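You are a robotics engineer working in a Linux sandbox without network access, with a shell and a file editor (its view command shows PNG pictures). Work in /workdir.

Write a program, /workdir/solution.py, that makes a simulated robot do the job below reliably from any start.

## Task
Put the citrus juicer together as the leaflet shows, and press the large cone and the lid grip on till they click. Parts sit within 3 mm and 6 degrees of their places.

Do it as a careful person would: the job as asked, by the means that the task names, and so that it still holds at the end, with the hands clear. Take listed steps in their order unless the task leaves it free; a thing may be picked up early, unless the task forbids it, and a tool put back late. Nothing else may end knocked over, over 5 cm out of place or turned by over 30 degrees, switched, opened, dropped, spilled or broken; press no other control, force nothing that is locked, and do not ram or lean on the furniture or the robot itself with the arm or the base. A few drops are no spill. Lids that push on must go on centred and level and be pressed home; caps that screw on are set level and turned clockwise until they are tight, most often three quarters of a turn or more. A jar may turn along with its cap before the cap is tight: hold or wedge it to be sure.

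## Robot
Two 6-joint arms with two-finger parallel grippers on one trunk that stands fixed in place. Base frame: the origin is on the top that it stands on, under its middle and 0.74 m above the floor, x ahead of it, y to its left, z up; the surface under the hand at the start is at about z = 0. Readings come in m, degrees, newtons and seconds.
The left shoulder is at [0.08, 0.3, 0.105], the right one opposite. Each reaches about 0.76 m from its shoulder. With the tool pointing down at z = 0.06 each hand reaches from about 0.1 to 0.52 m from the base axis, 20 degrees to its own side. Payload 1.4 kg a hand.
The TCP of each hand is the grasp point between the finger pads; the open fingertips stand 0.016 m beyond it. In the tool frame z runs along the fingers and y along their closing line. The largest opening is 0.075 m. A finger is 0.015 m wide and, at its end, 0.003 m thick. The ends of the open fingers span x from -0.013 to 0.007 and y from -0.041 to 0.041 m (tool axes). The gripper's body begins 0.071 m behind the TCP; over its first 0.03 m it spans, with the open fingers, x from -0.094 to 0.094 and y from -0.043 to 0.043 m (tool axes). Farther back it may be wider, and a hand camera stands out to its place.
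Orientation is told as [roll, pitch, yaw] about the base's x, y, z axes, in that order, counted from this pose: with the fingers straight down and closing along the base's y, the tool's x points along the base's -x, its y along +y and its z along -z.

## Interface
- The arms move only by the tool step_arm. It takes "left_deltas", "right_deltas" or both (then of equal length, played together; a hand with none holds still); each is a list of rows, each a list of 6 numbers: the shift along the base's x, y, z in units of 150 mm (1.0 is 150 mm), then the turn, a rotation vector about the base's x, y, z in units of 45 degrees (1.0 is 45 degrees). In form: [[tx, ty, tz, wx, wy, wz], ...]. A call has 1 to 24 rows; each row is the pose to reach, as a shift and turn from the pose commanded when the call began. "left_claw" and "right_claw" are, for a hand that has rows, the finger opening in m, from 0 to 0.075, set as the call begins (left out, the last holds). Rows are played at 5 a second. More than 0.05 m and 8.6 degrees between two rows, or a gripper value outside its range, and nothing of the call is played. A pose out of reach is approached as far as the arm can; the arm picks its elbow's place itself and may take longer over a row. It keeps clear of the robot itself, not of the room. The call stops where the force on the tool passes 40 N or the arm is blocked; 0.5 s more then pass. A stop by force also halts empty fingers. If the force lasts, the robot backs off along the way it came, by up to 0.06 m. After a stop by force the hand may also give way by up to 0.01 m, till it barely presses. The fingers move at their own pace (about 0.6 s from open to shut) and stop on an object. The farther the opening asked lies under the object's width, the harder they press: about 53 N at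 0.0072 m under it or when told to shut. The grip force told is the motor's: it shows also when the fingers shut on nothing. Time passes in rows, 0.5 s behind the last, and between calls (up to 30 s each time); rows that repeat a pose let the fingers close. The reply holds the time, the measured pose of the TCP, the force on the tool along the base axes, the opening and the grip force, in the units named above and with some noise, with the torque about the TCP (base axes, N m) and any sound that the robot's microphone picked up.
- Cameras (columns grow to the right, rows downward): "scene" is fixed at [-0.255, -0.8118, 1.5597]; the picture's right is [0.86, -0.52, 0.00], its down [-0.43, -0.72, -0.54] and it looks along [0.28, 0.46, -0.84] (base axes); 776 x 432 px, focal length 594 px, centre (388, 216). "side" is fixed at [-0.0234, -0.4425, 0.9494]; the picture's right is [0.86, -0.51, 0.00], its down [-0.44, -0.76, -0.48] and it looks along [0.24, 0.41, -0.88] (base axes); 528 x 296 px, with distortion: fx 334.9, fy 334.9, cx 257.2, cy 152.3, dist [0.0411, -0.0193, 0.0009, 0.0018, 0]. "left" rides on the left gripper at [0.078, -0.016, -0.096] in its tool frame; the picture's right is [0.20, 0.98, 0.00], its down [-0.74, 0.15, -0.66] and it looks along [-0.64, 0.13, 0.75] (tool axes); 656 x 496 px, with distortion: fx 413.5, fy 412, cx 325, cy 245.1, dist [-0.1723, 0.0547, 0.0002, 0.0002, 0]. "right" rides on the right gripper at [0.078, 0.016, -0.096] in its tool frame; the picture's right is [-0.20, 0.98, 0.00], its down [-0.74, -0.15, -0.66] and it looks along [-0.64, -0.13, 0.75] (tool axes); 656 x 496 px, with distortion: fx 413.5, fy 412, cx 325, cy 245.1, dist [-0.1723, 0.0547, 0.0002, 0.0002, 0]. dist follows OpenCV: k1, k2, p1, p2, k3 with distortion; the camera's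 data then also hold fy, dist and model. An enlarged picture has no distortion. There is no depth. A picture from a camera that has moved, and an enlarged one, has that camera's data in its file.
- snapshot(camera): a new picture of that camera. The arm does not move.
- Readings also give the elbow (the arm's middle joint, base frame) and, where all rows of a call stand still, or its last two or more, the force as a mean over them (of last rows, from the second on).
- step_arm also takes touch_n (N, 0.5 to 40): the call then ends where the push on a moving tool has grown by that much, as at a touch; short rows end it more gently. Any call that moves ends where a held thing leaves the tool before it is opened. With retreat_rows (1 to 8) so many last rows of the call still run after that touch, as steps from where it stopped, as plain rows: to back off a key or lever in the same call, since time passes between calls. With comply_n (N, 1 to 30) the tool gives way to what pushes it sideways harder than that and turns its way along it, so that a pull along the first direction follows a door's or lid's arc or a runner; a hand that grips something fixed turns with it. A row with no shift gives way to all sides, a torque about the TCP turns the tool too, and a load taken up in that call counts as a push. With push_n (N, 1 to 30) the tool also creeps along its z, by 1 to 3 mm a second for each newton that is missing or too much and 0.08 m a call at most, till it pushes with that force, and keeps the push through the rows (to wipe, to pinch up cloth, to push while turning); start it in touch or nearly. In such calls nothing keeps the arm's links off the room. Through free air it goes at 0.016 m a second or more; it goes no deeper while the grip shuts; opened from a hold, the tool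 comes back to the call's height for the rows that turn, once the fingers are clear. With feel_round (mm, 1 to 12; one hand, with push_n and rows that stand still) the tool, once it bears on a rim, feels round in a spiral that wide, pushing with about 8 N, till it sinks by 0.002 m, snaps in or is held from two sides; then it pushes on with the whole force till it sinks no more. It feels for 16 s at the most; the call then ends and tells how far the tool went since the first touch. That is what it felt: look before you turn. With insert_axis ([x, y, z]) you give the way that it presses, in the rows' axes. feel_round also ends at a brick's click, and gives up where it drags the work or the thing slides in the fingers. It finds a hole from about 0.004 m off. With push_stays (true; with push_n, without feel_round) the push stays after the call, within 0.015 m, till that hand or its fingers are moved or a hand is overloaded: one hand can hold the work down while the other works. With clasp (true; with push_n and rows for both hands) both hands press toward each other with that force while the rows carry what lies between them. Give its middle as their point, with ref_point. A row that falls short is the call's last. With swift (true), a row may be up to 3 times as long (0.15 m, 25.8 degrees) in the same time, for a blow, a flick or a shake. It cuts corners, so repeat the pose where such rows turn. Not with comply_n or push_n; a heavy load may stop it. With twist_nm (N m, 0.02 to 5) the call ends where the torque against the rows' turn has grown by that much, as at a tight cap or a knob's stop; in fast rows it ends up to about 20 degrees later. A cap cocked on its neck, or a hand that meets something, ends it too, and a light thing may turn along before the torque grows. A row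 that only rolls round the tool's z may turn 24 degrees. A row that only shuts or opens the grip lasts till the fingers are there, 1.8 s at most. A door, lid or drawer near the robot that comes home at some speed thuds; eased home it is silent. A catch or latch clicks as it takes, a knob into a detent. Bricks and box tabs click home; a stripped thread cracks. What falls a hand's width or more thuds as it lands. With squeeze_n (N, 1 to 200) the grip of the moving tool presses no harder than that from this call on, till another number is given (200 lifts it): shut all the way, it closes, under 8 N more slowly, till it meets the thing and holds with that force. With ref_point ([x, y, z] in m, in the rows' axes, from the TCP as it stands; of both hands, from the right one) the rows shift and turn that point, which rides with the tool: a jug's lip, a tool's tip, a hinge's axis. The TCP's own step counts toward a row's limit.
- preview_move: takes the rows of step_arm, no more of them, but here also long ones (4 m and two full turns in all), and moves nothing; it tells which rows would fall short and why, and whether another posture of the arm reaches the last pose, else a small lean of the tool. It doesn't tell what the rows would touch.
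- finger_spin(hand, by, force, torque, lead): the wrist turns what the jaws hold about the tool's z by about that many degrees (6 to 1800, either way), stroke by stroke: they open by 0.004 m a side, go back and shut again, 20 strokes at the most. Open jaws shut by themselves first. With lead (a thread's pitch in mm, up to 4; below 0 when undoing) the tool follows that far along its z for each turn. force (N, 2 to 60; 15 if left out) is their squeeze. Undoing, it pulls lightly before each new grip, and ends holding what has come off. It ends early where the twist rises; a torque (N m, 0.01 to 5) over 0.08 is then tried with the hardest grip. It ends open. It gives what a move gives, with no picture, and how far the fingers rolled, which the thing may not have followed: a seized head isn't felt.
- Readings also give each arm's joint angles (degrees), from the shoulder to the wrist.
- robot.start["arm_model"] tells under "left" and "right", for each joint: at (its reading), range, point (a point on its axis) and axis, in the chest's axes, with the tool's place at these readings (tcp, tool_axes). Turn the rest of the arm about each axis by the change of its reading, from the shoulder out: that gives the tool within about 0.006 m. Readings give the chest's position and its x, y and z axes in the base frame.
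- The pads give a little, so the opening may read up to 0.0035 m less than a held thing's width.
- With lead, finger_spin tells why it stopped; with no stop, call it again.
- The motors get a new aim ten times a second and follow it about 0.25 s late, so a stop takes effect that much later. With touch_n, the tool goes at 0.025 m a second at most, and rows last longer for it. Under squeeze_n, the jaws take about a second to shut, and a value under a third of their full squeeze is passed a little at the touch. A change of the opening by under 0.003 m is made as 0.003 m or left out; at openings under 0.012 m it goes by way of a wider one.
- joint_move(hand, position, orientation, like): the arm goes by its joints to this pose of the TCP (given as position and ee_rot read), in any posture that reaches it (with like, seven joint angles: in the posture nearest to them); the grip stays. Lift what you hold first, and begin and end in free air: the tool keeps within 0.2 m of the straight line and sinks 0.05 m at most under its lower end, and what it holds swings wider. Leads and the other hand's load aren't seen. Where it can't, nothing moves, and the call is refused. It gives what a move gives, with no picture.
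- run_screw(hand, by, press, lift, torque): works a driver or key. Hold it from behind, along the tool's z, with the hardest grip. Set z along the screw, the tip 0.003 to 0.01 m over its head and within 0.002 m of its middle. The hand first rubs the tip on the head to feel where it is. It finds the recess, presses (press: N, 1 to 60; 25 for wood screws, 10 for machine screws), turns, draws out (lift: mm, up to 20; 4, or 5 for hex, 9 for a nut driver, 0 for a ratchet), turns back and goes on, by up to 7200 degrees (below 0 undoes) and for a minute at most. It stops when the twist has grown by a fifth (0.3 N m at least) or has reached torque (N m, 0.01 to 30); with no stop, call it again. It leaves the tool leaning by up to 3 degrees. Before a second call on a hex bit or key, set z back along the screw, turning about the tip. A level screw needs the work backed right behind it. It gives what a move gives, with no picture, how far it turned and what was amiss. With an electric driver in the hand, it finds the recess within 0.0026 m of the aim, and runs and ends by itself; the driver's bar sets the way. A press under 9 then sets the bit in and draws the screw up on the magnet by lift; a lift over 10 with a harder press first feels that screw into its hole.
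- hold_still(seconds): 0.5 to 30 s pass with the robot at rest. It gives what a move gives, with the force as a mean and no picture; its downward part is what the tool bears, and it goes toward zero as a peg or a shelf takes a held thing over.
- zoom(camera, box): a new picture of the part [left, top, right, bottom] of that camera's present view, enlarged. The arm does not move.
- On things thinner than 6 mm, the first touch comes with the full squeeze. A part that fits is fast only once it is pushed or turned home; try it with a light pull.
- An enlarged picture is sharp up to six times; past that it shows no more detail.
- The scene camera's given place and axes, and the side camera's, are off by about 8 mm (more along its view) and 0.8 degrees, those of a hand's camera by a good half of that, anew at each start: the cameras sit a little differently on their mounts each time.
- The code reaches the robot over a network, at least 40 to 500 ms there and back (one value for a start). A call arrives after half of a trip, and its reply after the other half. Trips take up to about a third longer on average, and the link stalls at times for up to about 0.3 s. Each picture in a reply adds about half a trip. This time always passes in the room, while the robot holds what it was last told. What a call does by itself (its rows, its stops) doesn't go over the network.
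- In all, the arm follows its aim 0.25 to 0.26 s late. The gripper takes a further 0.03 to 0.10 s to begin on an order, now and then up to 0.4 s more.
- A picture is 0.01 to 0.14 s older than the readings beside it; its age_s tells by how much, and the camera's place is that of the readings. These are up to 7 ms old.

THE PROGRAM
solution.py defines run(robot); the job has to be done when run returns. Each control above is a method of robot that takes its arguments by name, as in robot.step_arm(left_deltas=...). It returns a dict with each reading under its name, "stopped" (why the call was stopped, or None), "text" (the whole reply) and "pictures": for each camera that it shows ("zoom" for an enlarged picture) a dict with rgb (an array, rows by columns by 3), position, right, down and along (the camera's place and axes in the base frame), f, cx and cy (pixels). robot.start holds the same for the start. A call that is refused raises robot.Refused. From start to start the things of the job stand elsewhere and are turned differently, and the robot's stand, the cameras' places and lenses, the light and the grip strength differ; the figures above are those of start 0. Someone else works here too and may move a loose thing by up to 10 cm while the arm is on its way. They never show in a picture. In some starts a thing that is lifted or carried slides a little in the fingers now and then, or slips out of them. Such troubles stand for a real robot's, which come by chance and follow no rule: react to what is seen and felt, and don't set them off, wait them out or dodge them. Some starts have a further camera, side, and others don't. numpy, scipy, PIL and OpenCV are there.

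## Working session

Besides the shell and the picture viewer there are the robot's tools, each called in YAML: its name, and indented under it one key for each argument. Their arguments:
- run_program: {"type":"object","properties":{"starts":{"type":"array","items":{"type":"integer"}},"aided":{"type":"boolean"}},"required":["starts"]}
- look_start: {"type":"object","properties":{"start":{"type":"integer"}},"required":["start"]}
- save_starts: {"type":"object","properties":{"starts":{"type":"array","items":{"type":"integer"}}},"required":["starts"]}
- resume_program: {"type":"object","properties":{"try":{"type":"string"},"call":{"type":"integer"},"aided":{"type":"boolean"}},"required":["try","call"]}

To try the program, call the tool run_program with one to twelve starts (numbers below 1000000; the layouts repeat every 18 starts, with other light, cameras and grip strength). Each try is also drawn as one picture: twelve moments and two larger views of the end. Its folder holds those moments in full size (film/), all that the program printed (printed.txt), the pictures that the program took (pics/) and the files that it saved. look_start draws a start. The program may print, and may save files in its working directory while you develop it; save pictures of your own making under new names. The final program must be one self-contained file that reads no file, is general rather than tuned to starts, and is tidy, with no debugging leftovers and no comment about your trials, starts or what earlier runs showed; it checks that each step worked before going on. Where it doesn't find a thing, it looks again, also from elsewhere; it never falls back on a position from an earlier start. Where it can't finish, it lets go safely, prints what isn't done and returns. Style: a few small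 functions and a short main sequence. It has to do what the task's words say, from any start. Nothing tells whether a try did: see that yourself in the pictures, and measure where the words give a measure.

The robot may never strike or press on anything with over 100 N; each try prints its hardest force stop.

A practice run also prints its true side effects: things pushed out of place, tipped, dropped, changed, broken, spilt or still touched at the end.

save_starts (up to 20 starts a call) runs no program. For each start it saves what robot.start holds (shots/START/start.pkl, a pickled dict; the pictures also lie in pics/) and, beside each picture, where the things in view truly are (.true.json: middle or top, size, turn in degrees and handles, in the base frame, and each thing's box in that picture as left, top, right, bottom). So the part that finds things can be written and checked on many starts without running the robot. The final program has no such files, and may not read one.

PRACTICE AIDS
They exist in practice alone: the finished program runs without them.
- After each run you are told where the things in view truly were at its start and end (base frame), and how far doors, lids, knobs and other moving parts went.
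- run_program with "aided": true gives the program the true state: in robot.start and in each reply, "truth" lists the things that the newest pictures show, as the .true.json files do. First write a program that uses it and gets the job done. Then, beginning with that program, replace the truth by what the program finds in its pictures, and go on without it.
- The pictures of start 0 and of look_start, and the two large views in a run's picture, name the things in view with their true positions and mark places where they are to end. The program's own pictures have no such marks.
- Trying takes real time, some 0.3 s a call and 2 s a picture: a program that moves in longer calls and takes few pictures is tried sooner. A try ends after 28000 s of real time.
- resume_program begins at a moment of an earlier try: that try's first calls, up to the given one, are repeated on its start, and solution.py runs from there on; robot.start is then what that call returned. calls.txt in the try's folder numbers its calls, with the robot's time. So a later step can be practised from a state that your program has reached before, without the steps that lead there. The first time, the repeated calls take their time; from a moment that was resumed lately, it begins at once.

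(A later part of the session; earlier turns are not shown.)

```bash
cd /workdir; ls; wc -l src/*.py; cat mk.sh; ls runs | tail -5
```

```text
at.sh
cal.pkl
dev.py
devfoot.py
e1.py
e2.py
e3.py
e4.py
e5.py
ed.py
finger.pkl
finger2.pkl
fr.py
fr2.py
gaps.py
hand.py
kin.py
lg.sh
mk.sh
mont.py
part.sh
pics
runs
shapes0.py
shots
show.py
sm.py
solution.py
src
src_old1
src_old2
start0
t1.py
t10.py
t11.py
t12.py
t13.py
t14.py
t15.py
t2.py
t3.py
t4.py
t5.py
t6.py
t7.py
t8.py
t9.py
u.py
v
vis.py
x1.py
x2.py
x3.py
x4.py
x5.py
  233 src/a_geometry.py
   70 src/b_parts.py
  174 src/c_vision.py
  186 src/d_belief.py
  209 src/e_arm.py
  257 src/f_plan.py
  134 src/g_search.py
  226 src/h_job.py
 1489 total
#!/bin/sh
# mk.sh [final]: build solution.py from src/
cd /workdir; cat src/[a-h]_*.py > solution.py; [ "$1" = final ] || cat devfoot.py $1 >> solution.py; python -m pyflakes solution.py 2>/dev/null | head; python -c "import ast;ast.parse(open('solution.py').read())"
019_start10
019_start12
019_start15
019_start5
020_start12
```

```bash
cd /workdir; cat src/a_*.py src/b_*.py src/c_*.py
```

```text
"""Put the citrus juicer together with two arms.

Every part is found by fitting its outline to the pictures of the hand cameras. One Kalman filter
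holds the parts' poses and the errors of the arms' readings. One arm carries each part to the
juicer while the other watches from the side; the part is lined up by both cameras, lowered by
touch, and checked before the next one is fetched.
"""
import contextlib
import itertools
from collections import namedtuple

import cv2
import numpy as np
from numpy.linalg import inv, norm
from scipy.linalg import block_diag
from scipy.spatial import ConvexHull
from scipy.spatial.transform import Rotation

X, Y, Z = np.eye(3)
DEG = np.pi / 180
RANDOM = np.random.default_rng(0)


class Setback(Exception):
    """A step did not work out."""


# ---------------------------------------------------------------- geometry

def unit(v):
    return v / np.maximum(norm(v, axis=-1, keepdims=True), 1e-12)


def skew(v):
    return np.cross(np.eye(3), np.asarray(v)[..., None, :])


def pose(turn=(0, 0, 0), shift=(0, 0, 0)):
    """4 x 4 poses from rotation vectors and shifts."""
    turn, shift = np.broadcast_arrays(np.asarray(turn, float), shift)
    k, angle = skew(unit(turn)), norm(turn, axis=-1)[..., None, None]
    at = np.zeros(turn.shape[:-1] + (4, 4))
    at[..., :3, :3] = np.eye(3) + np.sin(angle) * k + (1 - np.cos(angle)) * k @ k
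    at[..., :3, 3], at[..., 3, 3] = shift, 1
    return at


def framed(axes, origin):
    """The pose with these three axes."""
    return pose(Rotation.from_matrix(np.transpose(axes)).as_rotvec(), origin)


def raised(at, height):
    return pose(shift=np.multiply.outer(height, Z)) @ at


def apply(at, points):
    return points @ at[:3, :3].T + at[:3, 3]


def change(before, after):
    """Shifts and rotation vectors that lead from poses to poses."""
    turn = after[..., :3, :3] @ before[..., :3, :3].swapaxes(-1, -2)
    turn = Rotation.from_matrix(turn.reshape(-1, 3, 3)).as_rotvec().reshape(turn.shape[:-1])
    return np.concatenate([after[..., :3, 3] - before[..., :3, 3], turn], -1)


def changed(at, step, centre=None):
    """The pose after shifts and turns about a point, by default its origin."""
    centre = at[:3, 3] if centre is None else centre
    return pose(step[..., 3:], centre + step[..., :3]) @ pose(shift=-centre) @ at


def adjoint(at):
    """Maps a small shift and turn in a frame's own axes to the world's axes and origin."""
    turn = at[:3, :3]
    return np.block([[turn, skew(at[:3, 3]) @ turn], [np.zeros((3, 3)), turn]])


def angle_between(a, b):
    return np.arctan2(norm(np.cross(a, b)), a @ b)


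def turn_between(a, b):
    return unit(np.cross(a, b)) * angle_between(a, b)


def pointing(bearing, tilt):
    """Tool poses whose fingers lean by tilt from straight down toward a bearing."""
    return pose(np.multiply.outer(bearing, Z)) @ pose(np.multiply.outer(np.pi - tilt, Y))


def eased(count):
    """Shares of a way that begin and end gently."""
    return (1 - np.cos(np.pi * np.arange(1, count + 1) / count)) / 2


def grid(*values):
    """All combinations of the values, one array for each."""
    return [a.ravel() for a in np.meshgrid(*values, indexing='ij')]


class Solid:
    """The convex hull of some corners."""

    def __init__(self, corners):
        hull = ConvexHull(corners)
        self.corners, self.planes = corners[hull.vertices], np.unique(hull.equations.round(6), axis=0)
        shares = np.array([(i, j, 4 - i - j) for i in range(5) for j in range(5 - i)]) / 4
        self.skin = np.unique((shares @ corners[hull.simplices]).reshape(-1, 3).round(4), axis=0)

    def gaps(self, points):
        return (points @ self.planes[:, :3].T + self.planes[:, 3]).max(-1)

    def hides(self, points, eye):
        near, far = (p @ self.planes[:, :3].T + self.planes[:, 3] - .001 for p in (points, eye))
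        cut = near / np.where(near == far, 1e-9, near - far)
        enter = np.where(near > 0, np.where(far < 0, cut, 2), 0).max(-1)
        return enter < np.where((far > 0) & (near <= 0), cut, 1).min(-1)


def box(*spans):
    return Solid(np.column_stack(grid(*spans)) / 1000)


class Shape:
    """A solid of revolution. outline: (radius, height, weight of that ring as an edge) in mm, from
    the bottom outward, up and inward again. lines: further edges, as (weight, chain of points).
    sure: the least share of its edges that a picture of it shows. tube: its lines are this thick."""

    def __init__(self, outline, lines=(), sure=.5, clear=False, smooth=True, tube=0, tint=None):
        outline = np.array(outline, float)
        self.rz, self.weights = outline[:, :2] / 1000, outline[:, 2]
        self.sure, self.clear, self.smooth, self.tube, self.keyed = sure, clear, smooth, tube / 1000, bool(lines)
        self.radius, self.height = self.rz.max(0)
        self.size, self.tint = max(self.radius, self.height / 2), tint
        self.grain = np.clip(self.radius / 16, .0015, .003)
        self.normals = unit(np.diff(self.rz, axis=0)[:, ::-1] * [1, -1])
        chains = [(weight, np.array(chain) / 1000) for weight, chain in lines]
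        self.lines = [(weight, a, b) for weight, chain in chains for a, b in zip(chain, chain[1:])]
        self.skin = self.surface()
        ways = np.vstack([self.ring(1, z, 12, 0)[:, :3] for z in (-3, 0, 3)])
        self.hull = Solid(self.skin[(self.skin @ ways.T).argmax(0)])
        self.envelope = np.vstack([self.ring(norm(self.skin[:, :2], axis=1).max() + .008, z, 12, 0)[:, :3]
                                   for z in (-.008, self.height + .008)])

    def surface(self):
        """Points all over the shape."""
        rz = np.vstack([np.linspace(a, b, int(norm(b - a) / .008) + 2)[:-1]
                        for a, b in zip(self.rz, self.rz[1:])])
        rings = [self.ring(r, z, int(r * 700) + 6, 0)[:, :3] for r, z in rz]
        lines = [np.linspace(a, b, 5) + way * self.tube / 2 for _, a, b in self.lines for way in (X, Y, Z, -Y, -Z)]
        return np.vstack(lines if self.tube else rings + lines[::5])

    @staticmethod
    def ring(r, z, count, weight):
        a = np.linspace(0, 2 * np.pi, count, endpoint=False)
        c, s, one = np.cos(a), np.sin(a), np.ones(count)
        return np.c_[r * c, r * s, z * one, -s, c, 0 * one, weight * one]

    def edges(self, eye):
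        """Points, directions and weights of the edges for an eye, all in the shape's frame."""
        gap = self.size / 14
        found = []
        for i, ((r, z), weight) in enumerate(zip(self.rz, self.weights)):
            ring = self.ring(r, z, int(np.clip(2 * np.pi * r / gap, 30, 80)), weight)
            if self.smooth and not self.clear and 0 < i < len(self.normals):
                sight = np.c_[unit(ring[:, :2]) @ eye[:2] - r, eye[2] - ring[:, 2]]
                ring[(sight @ self.normals[i - 1]) * (sight @ self.normals[i]) < 0, 6] = 1
            found.append(ring[ring[:, 6] > 0])
        for weight, a, b in self.straight_edges(eye):
            count = max(int(norm(b - a) / gap + .8), 2)
            along = (np.arange(count)[:, None] + .5) / count
            found.append(np.c_[a + along * (b - a), np.tile(np.r_[unit(b - a), weight], (count, 1))])
        found = np.vstack(found)
        if not self.clear:
            found = found[~self.hides(found[:, :3], eye)]
        return found[:, :3], found[:, 3:6], found[:, 6]

    def straight_edges(self, eye):
        """Its lines, and those along which its outer faces turn away from the eye."""
        if self.tube:
            return [(weight, *(np.array([a, b]) + side * self.tube * unit(np.cross(b - a, eye - a))))
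                    for weight, a, b in self.lines for side in (.5, -.5)]
        lines = list(self.lines)
        for a, b, (nr, nz) in zip(self.rz, self.rz[1:], self.normals):
            c = (nr * a[0] - nz * (eye[2] - a[1])) / max(nr * np.hypot(*eye[:2]), 1e-9)
            if self.smooth and nr > .1 and abs(c) < 1:
                for t in np.arctan2(eye[1], eye[0]) + np.array([1, -1]) * np.arccos(c):
                    lines.append((1, *(np.array([r * np.cos(t), r * np.sin(t), z]) for r, z in (a, b))))
        return lines

    def hides(self, points, eye):
        """Which of the points lie behind the solid."""
        ray = unit(eye - points)
        p = points + ray * .0012 + unit(points * [1, 1, 0]) * 5e-5
        (r0, z0), (r1, z1) = self.rz[:-1].T, self.rz[1:].T
        z1 = np.where(z1 == z0, z0 + 1e-6, z1)
        slope = (r1 - r0) / (z1 - z0)
        r, dr = r0 + slope * (p[:, 2:] - z0), slope * ray[:, 2:]
        a = (ray[:, :2] ** 2).sum(1)[:, None] - dr * dr
        b = (ray[:, :2] * p[:, :2]).sum(1)[:, None] - r * dr
        c = (p[:, :2] ** 2).sum(1)[:, None] - r * r
        hidden = np.zeros(len(p), bool)
        with np.errstate(invalid='ignore', divide='ignore'):
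            for sign in (1, -1):
                t = (-b + sign * np.sqrt(b * b - a * c)) / a
                z = p[:, 2:] + t * ray[:, 2:]
                hidden |= ((t > 0) & ((z - z0) * (z - z1) <= 0)).any(1)
        return hidden

    def middle(self, at):
        return apply(at, Z * self.height / 2)

    def sample(self, at):
        """Some sixty points of its skin."""
        return apply(at, self.skin[::len(self.skin) // 60 + 1])

    def resting(self, tilt, bearing=0.):
        """The pose in which it lies on the table, tilted toward a bearing, with its middle over the origin."""
        at = pose(Z * bearing) @ pose(Y * tilt)
        return pose(shift=-np.r_[self.middle(at)[:2], apply(at, self.skin)[:, 2].min()]) @ at

    def tilts(self):
        """The tilts other than upright at which it can lie."""
        hull = ConvexHull(np.vstack([self.rz, self.rz * [-1, 1]]))
        centre, found = np.array([0, self.skin[:, 2].mean()]), []
        for (a, b), (nr, nz, _) in zip(hull.points[hull.simplices], hull.equations):
            if nr > -1e-6 and nz > -.99 and -.1 < (centre - a) @ (b - a) / norm(b - a) ** 2 < 1.1 and norm(b - a) > .009:
                found.append(np.arctan2(abs(nr), -nz))
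        return found


# ---------------------------------------------------------------- the parts and the hand (mm)

def hexagon(across, z):
    corners = np.arange(30, 391, 60) * DEG
    return np.c_[np.cos(corners), np.sin(corners), np.ones(7)] * [across / 3 ** .5, across / 3 ** .5, z]


# tints: the logarithms of red to green and of green to blue, and how far each may be off
GREEN, YELLOW, ORANGE = ((-.45, .6), (.25, .4)), ((.2, 1.2), (.17, .55)), ((.62, .85), (.2, .4))

BASE = Shape([(0, 0, 0), (73, 0, 0), (73.6, 3, 1), (74.4, 10, 1), (75, 19, 0), (68.7, 55.3, 1),
              (12.7, 55.3, 1), (12.7, 73.4, 0), (11.5, 75, .5), (0, 75, 0)])
SOCKET = Shape([(0, 0, 0), (12.7, 0, 1), (12.7, 18.1, .3), (11.5, 19.7, .5), (0, 19.7, 0)],
               lines=[(2, hexagon(13, 19.7))], sure=.35)
SHAFT = Shape([(0, 0, 0), (6, 3, 0), (6, 105, 0), (4, 108, 0), (0, 108, 0)], smooth=False,
              lines=[(1, pair) for pair in zip(hexagon(12, 3)[:6], hexagon(12, 105))]
              + [(1, hexagon(8, 108)), (1, hexagon(12, 105))])
HOLDER = Shape([(0, 0, 0), (10.5, 0, 1), (10.5, 25, 1), (7.5, 25, 0), (7.5, 0, 0)])
RACKED_SHAFT = Shape([(0, 0, 0), (10.5, 0, .5), (10.5, 25, .5), (6.6, 25, 0), (6.6, 105, 0), (4, 108, .5), (0, 108, 0)])
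JUG = Shape([(14.4, 0, .3), (66.1, 0, 1), (76.5, 84.5, 1), (74.1, 84.5, 1), (63.6, 3.8, 1),
             (17.2, 3.8, .5), (17.2, 53.6, 1), (14.4, 53.6, .5)], sure=.3, clear=True)
HANDLE = Shape([(0, 0, 0), (60, 84, 0)], clear=True, tube=11, sure=.3,
               lines=[(1, [(77, 0, 71), (98, 0, 71), (108, 0, 60), (103, 0, 32), (92, 0, 23), (71, 0, 23)])])
COLLAR = Shape([(7.85, 8.3, 0), (17.6, 8.3, 0), (17.6, 0, 1), (22.5, 0, 1), (22.5, 12.8, 1), (7.85, 12.8, 1),
                (7.85, 8.3, 1)], tint=GREEN)
STRAINER = Shape([(7.6, 0, 0), (61.4, 0, 1), (72, 14, 0), (72, 20.4, 0), (79.5, 20.4, 1), (79.5, 40, 1),
                  (76.5, 40, 1), (76.5, 26.4, .5), (68.9, 25, 0), (68.9, 13, .5), (59, 2.8, 0),
                  (7.6, 2.8, 1), (7.6, 0, 0)])
DISC = Shape([(0, 0, 0), (54, 0, 1), (54, 2.4, 1), (16, 2.6, .5), (16, 16.5, 1), (7.7, 16.5, 1), (7.7, 0, 0)],
             tint=YELLOW)
SMALL_CONE = Shape([(0, 0, 0), (27.5, 0, 1), (27.5, 2.5, 1), (21.5, 2.5, .3), (21.4, 11.5, 0), (19, 24.4, 0),
                    (10.7, 39.6, 0), (3.3, 46.2, 0), (0, 46.2, 0)], tint=YELLOW)
LARGE_CONE = Shape([(0, 0, 0), (29.5, 0, 1), (29.5, 11.2, .3), (25.8, 27.7, 0), (15.5, 47.3, 0),
                    (2.8, 58.4, 0), (0, 58.4, 0)], tint=ORANGE)
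LID = Shape([(80.5, 0, 0), (83.5, .3, 1), (83.5, 10.1, 1), (76.4, 12.9, .5), (66.2, 40.5, .5), (40, 57.6, .5),
             (15.1, 58.5, 0), (15.1, 60.8, 1), (6.7, 60.8, .5), (6.7, 74, 1), (0, 74, 0)], sure=.4, clear=True)
GRIP = Shape([(0, 13, 0), (7, 13, 0), (7, 0, 1), (11.9, 0, 1), (11.9, 7, 0), (13, 7, .1), (16.3, 11.7, .2),
              (16.3, 21.8, 1), (0, 21.8, 0)], tint=ORANGE)

# pinch: radius, height and width of the place where it is held. gape: how much wider the fingers open.
# host: the part that it meets first. bed: the one that centres it in the end.
# entry, seat: heights of its foot over the base's foot where it meets its host and where it ends.
Design = namedtuple('Design', 'name shape pinch host bed entry seat weight gape hexagon click',
                    defaults=(.2, .02, False, False))
STEPS = [Design('shaft', SHAFT, (0, .085, .012), 'socket', 'socket', .075, .055, hexagon=True),
         Design('jug', JUG, (0, .043, .0344), 'shaft', 'base', .163, .0553, weight=2.5),
         Design('collar', COLLAR, (0, .009, .045), 'shaft', 'jug', .1565, .1022),
         Design('strainer', STRAINER, (.078, .035, .003), 'shaft', 'base', .163, .1195, weight=1),
         Design('pulp disc', DISC, (0, .0116, .032), 'shaft', 'strainer', .163, .1232),
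         Design('small cone', SMALL_CONE, (0, .0125, .042), 'shaft', 'pulp disc', .163, .1394, hexagon=True),
         Design('large cone', LARGE_CONE, (0, .009, .059), 'small cone', 'small cone', .185, .1433, click=True),
         Design('lid', LID, (0, .071, .0134), 'strainer', 'strainer', .1595, .1525, weight=1, gape=.011),
         Design('lid grip', GRIP, (0, .017, .0326), 'lid', 'lid', .2265, .2135, click=True)]

FINGER_EDGE = np.array([(6.5, 18.3, -38), (6.2, 7.55, -11.7), (5.9, 2.8, 15.7), (5.5, .2, 16), (-5.4, .2, 15.9),
                        (-18.2, .2, 1.5), (-50, 2.2, -35)])
OPEN_FINGERS = Shape([(0, -20, 0), (20, 0, 0)], clear=True, smooth=False,
                     lines=[(1, (FINGER_EDGE + [0, 37.5, 0]) * [1, side, 1]) for side in (1, -1)])
FINGER = np.array([(6, 0, 16), (6, 3, 16), (-6, 0, 16), (-6, 3, 16), (8, 26, -52), (-92, 0, -47),
                   (-92, 27, -47), (8, 0, -71), (8, 27, -71), (-92, 0, -71), (-92, 27, -71)]) / 1000
FINGERS = [Solid(FINGER * [1, side, 1]) for side in (1, -1)]
HAND = [box((-94, 10), (-50, 50), (-101, -66)), box((-80, -8), (-35, 35), (-140, -100)),
        box((-125, 0), (-50, 50), (-280, -135))]
CAMERA = box((-15, 15), (-15, 15), (-22, 6))
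LINK = box((-32, 32), (-32, 32), (-32, 32))
POST = Shape([(0, 0, 0), (50, 0, 0), (30, 100, 0), (30, 500, 0)])
PAD = .011
WIDEST = .075


# ---------------------------------------------------------------- fitting shapes to pictures

Edges = namedtuple('Edges', 'points uv normal weight pull')
Fit = namedtuple('Fit', 'score at cov edges')


class View:
    """A pinhole camera, the things that may stand in its way, and perhaps its picture."""

    def __init__(self, at, f, centre, size, rgb=None):
        self.at, self.f, self.centre, self.size, self.rgb = at, f, np.array(centre), np.array(size), rgb
        self.blockers, self.maps = [], {}
        if rgb is not None:
            self.smooth = cv2.GaussianBlur(rgb.astype(np.float32), (0, 0), 1.)

    def project(self, points):
        local = apply(inv(self.at), points)
        return self.centre + self.f * local[..., :2] / np.maximum(local[..., 2:], .001)

    def depth(self, point):
        return (point - self.at[:3, 3]) @ self.at[:3, 2]

    def along(self, shape, at, across, deep):
        """Covariance of a pose that is known within across, but within deep along the line of sight."""
        ray = unit(shape.middle(at) - self.at[:3, 3])
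        return loose(across, 6 * DEG) + block_diag(np.outer(ray, ray) * deep ** 2, np.zeros((3, 3)))

    def frames(self, points, margin=0.):
        """Which points lie within the picture, or within a margin of it."""
        slack = margin * self.f / np.maximum(self.depth(points), .1)[:, None]
        return (abs(self.project(points) - self.size / 2) < self.size / 2 - 4 + slack).all(1)

    def shows(self, points):
        free = self.frames(points)
        for solid, at in self.blockers:
            back = inv(at)
            free[free] = ~solid.hides(apply(back, points[free]), apply(back, self.at[:3, 3]))
        return free

    def sample(self, uv):
        return cv2.remap(self.smooth, uv.astype(np.float32), None, cv2.INTER_LINEAR,
                         borderMode=cv2.BORDER_REPLICATE)

    def edges(self, shape, at):
        """The edges of a shape that the view shows. pull: how far each moves along its normal
        for a shift and a turn of the shape about its middle."""
        points, ways, weights = shape.edges(apply(inv(at), self.at[:3, 3]))
        points, ways = apply(at, points), ways @ at[:3, :3].T
        free = self.shows(points)
        points, ways, weights = points[free], ways[free], weights[free]
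        uv = self.project(points)
        tangent = (self.project(points + 1e-5 * ways) - uv) / 1e-5
        normal = unit(tangent[:, ::-1] * [1, -1])
        pull = np.stack([((self.project(points + 1e-5 * e) - uv) * normal).sum(1) / 1e-5 for e in (X, Y, Z)], 1)
        weights = weights * np.minimum(1, 2 * norm(tangent, axis=1) / norm(pull, axis=1))
        return Edges(points, uv, normal, weights, np.c_[pull, np.cross(points - shape.middle(at), pull)])

    def edge_maps(self, scale):
        """For twelve directions, where an edge across that direction stands out in the picture, shrunk by scale."""
        if scale not in self.maps:
            small = cv2.resize(self.smooth, None, fx=scale, fy=scale, interpolation=cv2.INTER_AREA)
            gx, gy = (cv2.Sobel(small, cv2.CV_32F, i, 1 - i) / 8 for i in (1, 0))
            total = (gx * gx + gy * gy).sum(2)
            strength = total / (total + (small.mean(2) + 20) / 16)
            ways = [np.float32(((gx * np.cos(a) + gy * np.sin(a)) ** 2).sum(2) / (total + 1e-6)) ** 8 * strength
                    for a in np.arange(12) * 15 * DEG]
            self.maps[scale] = np.pad([cv2.GaussianBlur(way, (0, 0), 1) - cv2.GaussianBlur(way, (0, 0), 3)
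                                       for way in ways], ((0, 0), (1, 1), (1, 1)))
        return self.maps[scale]

    def matches(self, shape, at, shifts):
        """Roughly how well the shape's edges match the picture at each shift from a pose."""
        edges, depth = self.edges(shape, at), self.depth(shape.middle(at))
        if edges.weight.sum() < 10 or depth < .05:
            return np.zeros(len(shifts))
        scale = min(1., 2 ** (np.round(2 * np.log2(depth / (self.f * shape.grain))) / 2))
        maps, every = self.edge_maps(scale), slice(None, None, len(edges.uv) // 120 + 1)
        uv = (self.project(edges.points[every] + shifts[:, None]) + .5) * scale + 1
        u, v = np.clip(uv, 0, np.array(maps.shape[:0:-1]) - 1).astype(int).transpose(2, 0, 1)
        way = np.round(np.arctan2(*edges.normal[every].T[::-1]) / (15 * DEG)).astype(int) % 12
        return maps[way, v, u] @ edges.weight[every] / edges.weight[every].sum()

    def tinted(self, shape, uv):
        """How near the picture's colour at these pixels is to the shape's, from 0 to 1."""
        if shape.tint is None:
            return np.ones(uv.shape[:-1])
        levels = np.log(self.sample(uv) + 8)
        return np.exp(-.5 * (((levels[..., :2] - levels[..., 1:] - shape.tint[0]) / shape.tint[1]) ** 2).sum(-1) ** 2)

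    def overlap(self, shape, at):
        """How well a shape's silhouette and the patch of its colour cover each other, from 0 to 1."""
        if shape.tint is None:
            return 1.
        outline = self.project(apply(at, shape.skin))
        spread = np.linspace(-.65, .65, 50) * np.ptp(outline, axis=0).max()
        uv = (outline.min(0) + outline.max(0)) / 2 + np.column_stack(grid(spread, spread))
        inside = (np.c_[uv, np.ones(len(uv))] @ ConvexHull(outline).equations.T).max(1) < 0
        colour = self.tinted(shape, uv[None])[0] > .4
        return (inside & colour).sum() / (inside | colour).sum()


def edge_peaks(view, uv, normal, reach, count):
    """Offsets along the normals and strengths (0 to 1) of the picture's edges near each pixel."""
    offsets = np.arange(-reach - 2, reach + 3.)
    tangent = normal[:, ::-1] * [1, -1]
    line = uv[:, None] + offsets[:, None] * normal[:, None]
    strips = np.stack([view.sample(line + k * tangent[:, None]) for k in (-3, -1, 1, 3)])
    level = np.sqrt(strips.mean((0, 3))[:, 1:-1] + 20) / 12
    rise = norm((strips[:, :, 2:] - strips[:, :, :-2]).mean(0), axis=2) / 2 / level
    drift = norm((strips[2:] - strips[:2]).mean(0)[:, 1:-1], axis=2) / 4 / level
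    left, mid, right = rise[:, :-2], rise[:, 1:-1], rise[:, 2:]
    peak = (mid >= left) & (mid > right) & (mid > 2 * drift[:, 1:-1])
    where = offsets[2:-2] + .5 * (left - right) / np.minimum(left - 2 * mid + right, -1e-6)
    strength = peak * (mid ** 2 / (mid ** 2 + 4) + .02 * np.log1p(mid)) / 1.08
    best = np.argsort(-strength, axis=1)[:, :count]
    return np.take_along_axis(where, best, 1), np.take_along_axis(strength, best, 1)


def agreement(moves, where, strength, width):
    """For trial moves of the edge points: the support by the best edge of the picture, and its offset."""
    support = strength * np.exp(-.5 * ((where - moves[..., None]) / width) ** 2)
    best = support.argmax(-1)[..., None]
    return support.max(-1), np.take_along_axis(np.broadcast_to(where, support.shape), best, -1)[..., 0]


def fit(view, shape, guess, doubt):
    """Fit a shape's edges to a view, from a guess with this covariance of shift and turn.
    The score is the share of the edges that were found."""
    root = np.linalg.cholesky(doubt)
    at, done, fine = guess, np.zeros(6), max(.8, view.f / 2500)
    for trials, scale in ((120, 1), (40, .3), (1, 0), (1, 0)):
        _, uv, normal, weight, pull = view.edges(shape, at)
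        if weight.sum() < 10:
            return Fit(0, guess, doubt, 0)
        pull = pull @ root
        play = np.percentile(norm(pull, axis=1), 80) * scale
        where, strength = edge_peaks(view, uv, normal, int(np.clip(2.5 * play, 4, 90)), 8 if scale else 3)
        steps = RANDOM.normal(size=(trials, 6)) * scale * (np.arange(trials) > 0)[:, None]
        for width in np.geomspace(max(play / 3, 1.5 * fine), fine, 7):
            support, offset = agreement(steps @ pull.T, where, strength, width)
            w = support * weight / (3 * width) ** 2
            info = (w[:, None] * pull.T) @ pull + np.eye(6)
            steps = np.linalg.solve(info, ((w * offset) @ pull - done)[..., None])[..., 0]
        score = agreement(steps @ pull.T, where, strength, 1.3 * fine)[0] @ weight / weight.sum()
        best = np.argmax(score - .004 * ((steps + done) ** 2).sum(1))
        at, done = changed(at, root @ steps[best], shape.middle(at)), done + steps[best]
    return Fit(score[best], at, root @ inv(info[best]) @ root.T, weight.sum())


def peaks(scores, places, apart, count):
    """The indices of the best scores whose places lie well apart."""
    scores, found = scores.copy(), []
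    while len(found) < count and scores.max() > 0:
        found.append(scores.argmax())
        scores[norm(places - places[found[-1]], axis=1) < apart] = 0
    return found


def likely_shifts(view, shape, guess, reach):
    """Three poses, shifted across the view by up to reach, at which the shape's edges match best."""
    steps = np.arange(-reach, reach, 1.2 * shape.grain)
    shifts = np.column_stack(grid(steps, steps)) @ view.at[:3, :2].T
    return [pose(shift=shifts[i]) @ guess for i in peaks(view.matches(shape, guess, shifts), shifts, .008, 3)]


def loose(shift, turn):
    """Covariance of a pose that is known this well."""
    return np.diag(np.r_[[shift] * 3, [turn] * 3] ** 2)


def best_fit(fits):
    return max(fits, key=lambda found: found.score)
```

```bash
cd /workdir; cat src/d_*.py src/e_*.py
```

```text
# ---------------------------------------------------------------- what is known

class Belief:
    """A Kalman filter over the errors of all poses. An owner's sway is the Jacobian of its pose."""

    def __init__(self):
        self.cov, self.owners = np.zeros((0, 0)), []

    def enrol(self, owner, spread):
        owner.slots = len(self.cov) + np.arange(len(spread))
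        self.cov = block_diag(self.cov, np.diag(np.square(spread)))
        self.owners.append(owner)

    def widen(self, slots, spread, keep=1.):
        self.cov[slots] *= keep
        self.cov[:, slots] *= keep
        self.cov[slots, slots] += np.square(spread)

    def surprise(self, jacobian, miss, noise):
        return miss @ np.linalg.solve(jacobian @ self.cov @ jacobian.T + noise, miss)

    def update(self, jacobian, miss, noise):
        total = jacobian @ self.cov @ jacobian.T + noise
        gain = np.linalg.solve(total, jacobian @ self.cov).T
        self.cov -= gain @ total @ gain.T
        self.cov = (self.cov + self.cov.T) / 2
        for owner in self.owners:
            owner.correct(gain[owner.slots] @ miss)


class Placed:
    """Something whose pose is known relative to its carrier: an arm, a part, or None for the table."""

    def __init__(self, belief, spread, carrier=None, local=None):
        self.belief, self.carrier, self.local = belief, carrier, local
        belief.enrol(self, spread)

    def place(self):
        return self.carrier.place() @ self.local if self.carrier else self.local

    def sway(self):
        sway = self.carrier.sway() if self.carrier else np.zeros((6, len(self.belief.cov)))
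        sway[:, self.slots] += adjoint(self.place())
        return sway

    def correct(self, step):
        if self.local is not None:
            self.local = self.local @ pose(step[3:], step[:3])

    def put(self, at):
        self.local = inv(self.carrier.place()) @ at if self.carrier else at


class Part(Placed):
    """A shape, and what is known of its pose."""

    def __init__(self, belief, name, shape, design=None, carrier=None, local=None):
        super().__init__(belief, np.full(6, 2e-4), carrier, local)
        self.name, self.shape, self.design, self.trust = name, shape, design, 0.

    @property
    def known(self):
        return self.local is not None and (not isinstance(self.carrier, Part) or self.carrier.known)

    def middle(self):
        return self.shape.middle(self.place())

    def sample(self):
        return self.shape.sample(self.place())

    def forget(self):
        self.carrier = self.local = None

    def unsettle(self, shift, turn, keep=1.):
        self.belief.widen(self.slots, [shift] * 3 + [turn] * 3, keep)

    def hand_to(self, carrier):
        """From now on it moves with another carrier."""
        at, before = self.place(), self.sway()
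        self.carrier = carrier
        self.put(at)
        transfer = np.eye(len(self.belief.cov))
        transfer[self.slots] += adjoint(inv(at)) @ (before - self.sway())
        self.belief.cov = transfer @ self.belief.cov @ transfer.T

    def lies_at(self, height, give, level=None):
        """Tell the belief how high its lowest point is, within give, and that it is upright within level."""
        at = self.place()
        jacobian = (adjoint(pose(shift=-at[:3, 3])) @ self.sway())[2:5]
        miss = np.r_[height - apply(at, self.shape.skin)[:, 2].min(), turn_between(at[:3, 2], Z)[:2]]
        self.belief.update(jacobian, miss, np.diag([give, level or 99, level or 99]) ** 2)


def camera_pose(picture):
    return framed([picture[axis] for axis in ('right', 'down', 'along')], picture['position'])


class Eye(Placed):
    """A camera, on an arm or fixed in the room."""

    def __init__(self, cell, name, arm=None):
        super().__init__(cell.belief, np.array([.008, .008, .012, .014, .014, .014]) * (.57 if arm else 1), arm)
        self.cell, self.name, self.lens = cell, name, cell.robot.start['pictures'][name]
        self.size = np.array(self.lens['rgb'].shape[1::-1])
        self.put(camera_pose(self.lens))
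        self.as_read = self.local

    def picture(self, points=None):
        """A picture without distortion, enlarged to these points."""
        low, high = np.zeros(2), self.size
        if points is not None:
            local = apply(inv(self.place()), points)
            ray = np.clip(local[:, :2] / np.maximum(local[:, 2:], .01), -1, 1)
            r2, (k1, k2) = (ray ** 2).sum(1, keepdims=True), self.lens.get('dist', (0, 0))[:2]
            uv = ray * (1 + k1 * r2 + k2 * r2 ** 2) * self.lens['f'] + [self.lens['cx'], self.lens['cy']]
            half = self.size / 2 * np.clip((np.ptp(uv, axis=0) / self.size).max(), 1 / 6, 1)
            centre = np.clip((uv.min(0) + uv.max(0)) / 2, half, self.size - half)
            low, high = centre - half, centre + half
        shot = self.cell.call('zoom', camera=self.name, box=[int(v) for v in (*low, *high)])['pictures']['zoom']
        if self.carrier:
            self.carrier.note(camera_pose(shot) @ inv(self.as_read), self.carrier.joints)
        return View(self.place(), shot['f'], (shot['cx'] - .5, shot['cy'] - .5), shot['rgb'].shape[1::-1], shot['rgb'])

    def aim(self, view, part):
        """Bring a view's pose and blockers up to date for a look at a part."""
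        view.at, view.blockers = self.place(), self.cell.blockers(self, part)

    def jacobian(self, part):
        """How the errors shift and turn a part as this camera sees it."""
        return adjoint(pose(shift=-part.middle())) @ (part.sway() - self.sway())

    def doubt(self, part):
        jacobian = self.jacobian(part)
        return jacobian @ self.belief.cov @ jacobian.T

    def surround(self, part, margin):
        """Points around all the room that a part may take up."""
        margin += 2.5 * np.sqrt(np.diag(self.doubt(part))[:3].max())
        ways = np.vstack([np.eye(3), -np.eye(3)]) * margin
        return (apply(part.place(), part.shape.hull.corners)[:, None] + ways).reshape(-1, 3)

    def look(self, *parts, reach=0.):
        """Measure parts in one close picture, seeking them within reach of where they are expected.
        Tells whether it shows the last of them."""
        view = self.picture(np.vstack([self.surround(part, .004 + reach / 2) for part in parts]))
        return [self.measure(view, part, reach) for part in parts][-1]

    def measure(self, view, part, reach=0.):
        self.aim(view, part)
        shape, guess, doubt = part.shape, part.place(), 3 * self.doubt(part) + loose(.001, DEG)
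        spread = np.sqrt(np.diag(doubt)[:3].max())
        found = fit(view, shape, guess, doubt)
        if spread > .008 or (reach and found.score < shape.sure + .15):
            guesses = likely_shifts(view, shape, guess, min(max(reach, 1.5 * spread), .1))
            found = best_fit([found] + [fit(view, shape, at, view.along(shape, at, .006, spread)) for at in guesses])
        return self.absorb(part, found)

    def absorb(self, part, found):
        """Let a fit correct the belief, if it is good enough to be the part."""
        if found.score < .8 * part.shape.sure:
            return False
        middle = part.shape.middle(found.at)
        miss = np.r_[middle - part.middle(), change(part.place(), found.at)[3:]]
        ray = middle - self.place()[:3, 3]
        noise = found.cov + loose(2.5e-4, .4 * DEG) + block_diag(np.outer(ray, ray) * .007 ** 2, np.zeros((3, 3)))
        if not part.shape.keyed:
            noise[3:, 3:] += np.outer(found.at[:3, 2], found.at[:3, 2])
        if self.belief.surprise(self.jacobian(part), miss, noise) > 20:
            part.unsettle(norm(miss[:3]), norm(miss[3:]))
        self.belief.update(self.jacobian(part), miss, noise)
        return True

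    def find_turn(self, part, period):
        """Find how a part is turned about its axis."""
        view = self.picture(apply(part.place(), part.shape.envelope))
        self.aim(view, part)
        doubt, axis = 3 * self.doubt(part) + loose(.001, DEG), part.place()[:3, 2]
        doubt[3:, 3:] += np.outer(axis, axis) * (5 * DEG) ** 2
        found = best_fit(fit(view, part.shape, part.place() @ pose(Z * turn), doubt)
                         for turn in np.arange(0, period, 10 * DEG))
        if found.score >= part.shape.sure:
            part.local = part.local @ pose(Z * change(np.eye(4), inv(part.place()) @ found.at)[5])
            self.belief.widen(part.slots[5:], .2, 0)
        return self.absorb(part, found)


# ---------------------------------------------------------------- the arms

JOINTS = [0, 1, 3, 4, 5, 6]
NOD, FLEX = ([1], [2]), ([3, 4], [0, 1])  # the shoulder for height, the wrist for the two ways across
FRICTION = np.array([.25, .85, .75, .7, .5, .5]) * DEG
STIFFNESS = np.array([80, 80, 80, 10, 10, 10])
SLACK = np.array([.12, .12, .15, .25, .25, .25]) * DEG
ELBOW_STRAIGHT = 20 * DEG


class Chain:
    """The kinematics of an arm as its readings have them."""

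    def __init__(self, start, side):
        model, chest = start['arm_model'][side], framed(start['chest axes'], start['chest position'])
        self.zero, self.limits = np.radians(model['at'])[JOINTS], np.radians(model['range'])[JOINTS]
        self.limits[2, 0] = ELBOW_STRAIGHT
        self.points = apply(chest, np.array(model['point'])[JOINTS])
        self.axes = unit(np.array(model['axis'])[JOINTS]) @ chest[:3, :3].T
        self.tool = chest @ framed(model['tool_axes'], model['tcp'])
        self.screws = np.zeros((6, 4, 4))
        self.screws[:, :3, :3], self.screws[:, :3, 3] = skew(self.axes), np.cross(self.points, self.axes)

    def forward(self, joints):
        """Tool poses, joint axes and joint places."""
        angles = (joints - self.zero)[..., None, None]
        links = np.eye(4) + np.sin(angles) * self.screws + (1 - np.cos(angles)) * (self.screws @ self.screws)
        for i in range(1, 6):
            links[..., i, :, :] = links[..., i - 1, :, :] @ links[..., i, :, :]
        axes, points = ((links[..., :3, :3] @ v[..., None])[..., 0] for v in (self.axes, self.points))
        return links[..., 5, :, :] @ self.tool, axes, points + links[..., :3, 3]

    def solve(self, goals, seed=None):
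        """Joint angles for tool poses, and how far they are from their limits (-1: out of reach)."""
        joints = np.tile(self.zero if seed is None else seed, goals.shape[:-2] + (1,))
        if seed is None:
            wrist = goals[..., :3, 3] - .16 * goals[..., :3, 2] - self.points[0]
            joints[..., 0] = np.arctan2(wrist[..., 1], wrist[..., 0]) * self.axes[0, 2]
        for _ in range(16):
            at, axes, points = self.forward(joints)
            miss = change(at, goals) * [1, 1, 1, .2, .2, .2]
            if abs(miss).max() < 2e-5:
                break
            pull = np.concatenate([np.cross(axes, at[..., None, :3, 3] - points), .2 * axes], -1)
            step = np.linalg.solve(pull @ pull.swapaxes(-1, -2) + 1e-5 * np.eye(6), pull @ miss[..., None])[..., 0]
            step /= np.maximum(1, 2 * abs(step).max(-1, keepdims=True))
            joints = np.clip(joints + step, *self.limits.T)
        room = np.minimum(joints - self.limits[:, 0], self.limits[:, 1] - joints).min(-1)
        return joints, np.where(norm(miss, axis=-1) < .001, room, -1)


class Arm:
    """An arm. Its true pose is its reading with the errors of its stand and of its joints."""

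    def __init__(self, cell, side):
        self.cell, self.side, self.chain = cell, side, Chain(cell.robot.start, side)
        self.shoulder, self.joints, self.load = self.chain.points[0], self.chain.zero, None
        self.stand, self.offsets, self.slack = np.eye(4), np.zeros(6), np.zeros(6)
        self.friction = np.outer([-1, 1], FRICTION)
        cell.belief.enrol(self, np.r_[[.004] * 3, [.01] * 3, [.012] * 3, [.04] * 3, SLACK])
        self.read(cell.robot.start)
        self.aimed, self.eye = self.joints, Eye(cell, side, self)
        self.fingers = Part(cell.belief, 'fingers', OPEN_FINGERS, carrier=self, local=np.eye(4))

    def read(self, reply):
        turn = Rotation.from_euler('xyz', reply[self.side + '_ee_rot'], degrees=True).as_rotvec()
        at = pose(turn, reply[self.side + '_position']) @ pointing(0, 0)
        self.note(at, np.radians(reply[self.side + '_joint angles'])[JOINTS])
        self.opening = reply[self.side + '_grip_width']

    def note(self, at, joints):
        """Take in a new reading of the tool's pose. The joints' slack changes as they move."""
        joints = self.chain.solve(at, joints)[0]
        keep = np.exp(-max(norm(joints - self.joints) - .002, 0) / .4)
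        self.cell.belief.widen(self.slots[12:], SLACK * np.sqrt(1 - keep ** 2), keep)
        self.joints, self.slack = joints, self.slack * keep

    def posture(self, joints):
        """True tool pose, joint axes and joint places for these readings."""
        at, axes, points = self.chain.forward(joints + self.offsets + self.slack)
        return self.stand @ at, axes @ self.stand[:3, :3].T, apply(self.stand, points)

    def place(self):
        return self.posture(self.joints)[0]

    def solve(self, goals, near=False):
        """Readings that bring the tool truly to these poses, and their room to the limits."""
        error = self.offsets + self.slack
        joints, room = self.chain.solve(inv(self.stand) @ goals, self.joints + error if near else None)
        return joints - error, room - abs(error[2])

    def sway(self):
        _, axes, points = self.posture(self.joints)
        turns = np.c_[np.cross(points, axes), axes].T
        sway = np.zeros((6, len(self.cell.belief.cov)))
        sway[:, self.slots] = np.hstack([adjoint(pose(shift=self.shoulder)), turns, turns])
        return sway

    def correct(self, step):
        self.stand = changed(self.stand, step[:6], self.shoulder)
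        self.offsets, self.slack = self.offsets + step[6:12], self.slack + step[12:]

    def bearing(self, point):
        return np.arctan2(*(point - self.shoulder)[1::-1])

    def nodded(self, joints, angle):
        """A posture, raised by the shoulder."""
        return joints - np.eye(6)[1] * angle

    def turned(self, joints, outward):
        """A posture, turned by an angle from straight ahead toward the arm's own side."""
        return np.r_[np.sign(self.shoulder[1]) * self.chain.axes[0, 2] * outward, joints[1:]]

    def solids(self, opening):
        """Fingers, hand and camera, each with its pose in the tool's frame."""
        fingers = [(finger, pose(shift=Y * side * opening / 2)) for finger, side in zip(FINGERS, (1, -1))]
        return fingers + [(solid, np.eye(4)) for solid in HAND] + [(CAMERA, self.eye.local)]

    def body(self):
        """The solids of the hand and the links, each with its pose."""
        tool, _, pivots = self.posture(self.joints)
        links = [Solid(np.vstack([a + LINK.corners, b + LINK.corners])) for a, b in zip(pivots, pivots[1:4])]
        return [(solid, tool @ at) for solid, at in self.solids(self.opening)] + [(link, np.eye(4)) for link in links]

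    def command(self, aims, opening=None, **options):
        """Send the joints' aims, one for each row."""
        aims = np.clip(aims, *(self.chain.limits + [DEG / 2, -DEG / 2]).T)
        if opening is not None:
            options[self.side + '_claw'] = float(np.clip(opening, 0, WIDEST))
        for rows in np.array_split(aims, (len(aims) + 23) // 24):
            poses = self.chain.forward(np.vstack([self.aimed, rows]))[0]
            deltas = change(poses[0], poses[1:]) / np.repeat([.15, 45 * DEG], 3)
            reply = self.cell.call('step_arm', **{self.side + '_deltas': deltas.tolist()}, **options)
            stop = reply['stopped'] or ('out of reach' in reply['text'] and 'a pose is out of reach')
            self.aimed = self.joints if stop else rows[-1]
            if self.load and self.opening < .6 * self.load.design.pinch[2] - .001:
                part, self.load = self.load, None
                part.forget()
                raise Setback(f'the {part.name} slipped out')
            if stop:
                raise Setback(stop)

    def play(self, path, opening=None, free=True):
        """Follow a path of readings, each joint aimed past it by what its friction holds back.
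        In free air, what the joints end off the path tells their friction better."""
        weight, lead, aims = self.load.design.weight if self.load else 0, np.zeros(6), []
        for step, joints in zip(np.diff([self.joints, *path], axis=0), path):
            lead = np.clip(lead + 10 * step, *self.friction)
            aims.append(joints + lead + self.strain(joints, weight))
        self.command(self.ramp(aims[0])[:-1] + aims + [aims[-1], aims[-1], aims[-1] - lead], opening)
        if free:
            self.friction += (self.friction == lead) * (path[-1] - self.joints) / 4
            self.friction = np.clip(self.friction, np.outer([-1.7, .3], FRICTION), np.outer([-.3, 1.7], FRICTION))

    def strain(self, joints, force):
        """How far past a posture the soft joints are aimed to bear a downward force at the pads."""
        tool, axes, points = self.chain.forward(joints)
        return np.cross(axes, apply(tool, PAD * Z) - points)[:, 2] * force / STIFFNESS

    def ramp(self, aim):
        """Small steps from the last aim to another."""
        return list(np.linspace(self.aimed, aim, int(abs(aim - self.aimed).sum() / (4 * DEG)) + 2)[1:])

    def glide(self, goal, stride=.008, free=True):
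        """Move the tool in a straight line."""
        step = change(self.place(), goal)
        count = int(max(norm(step[:3]) / stride, norm(step[3:]) / (3 * DEG))) + 3
        path, room = self.solve(changed(self.place(), np.outer(eased(count), step)), near=True)
        if room[-1] < -.5:
            raise Setback('a pose is out of reach')
        self.play(path, free=free)

    def nudge(self, point, shift, joints, ways):
        """Shift a point that moves with the tool by a few joints alone, which spares the others' friction."""
        _, axes, points = self.posture(self.joints)
        pull, step = np.cross(axes, point - points)[np.ix_(joints, ways)], np.zeros(6)
        step[joints] = np.linalg.lstsq(pull.T, shift[ways], rcond=.2)[0]
        self.play(self.joints + np.outer(eased(3 + int(norm(shift[ways]) / .002)), step), free=False)

    def settle(self, goal, within, spot=PAD * Z):
        """Glide to a pose, and nudge a spot of the tool's frame to where it should be. Tells what is left."""
        for _ in range(6):
            point = apply(self.place(), spot)
            miss = apply(goal, spot) - point
            if norm(miss[:2]) > .003 or abs(miss[2]) > .006 or norm(change(self.place(), goal)[3:]) > 2 * DEG:
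                self.glide(goal, .005)
            elif abs(miss[2]) > within + .001:
                self.nudge(point, miss, *NOD)
            elif norm(miss[:2]) > within:
                self.nudge(point, miss, *FLEX)
            else:
                break
        return norm(apply(goal, spot) - apply(self.place(), spot))

    def relax(self):
        self.command(self.ramp(self.joints) + [self.joints])

    def grip(self, opening, **options):
        """Rest where the arm is, and move the fingers."""
        self.command(self.ramp(self.joints) + [self.joints] * 5, opening, **options)

    def bear_down(self, tool, force):
        """Push the pads straight down from a tool pose, by the give of the joints."""
        joints = self.solve(tool, near=True)[0]
        lead = self.strain(joints, -force)
        aim = joints + lead + np.clip(lead, -FRICTION, FRICTION)
        self.command(self.ramp(aim) + [aim])
```

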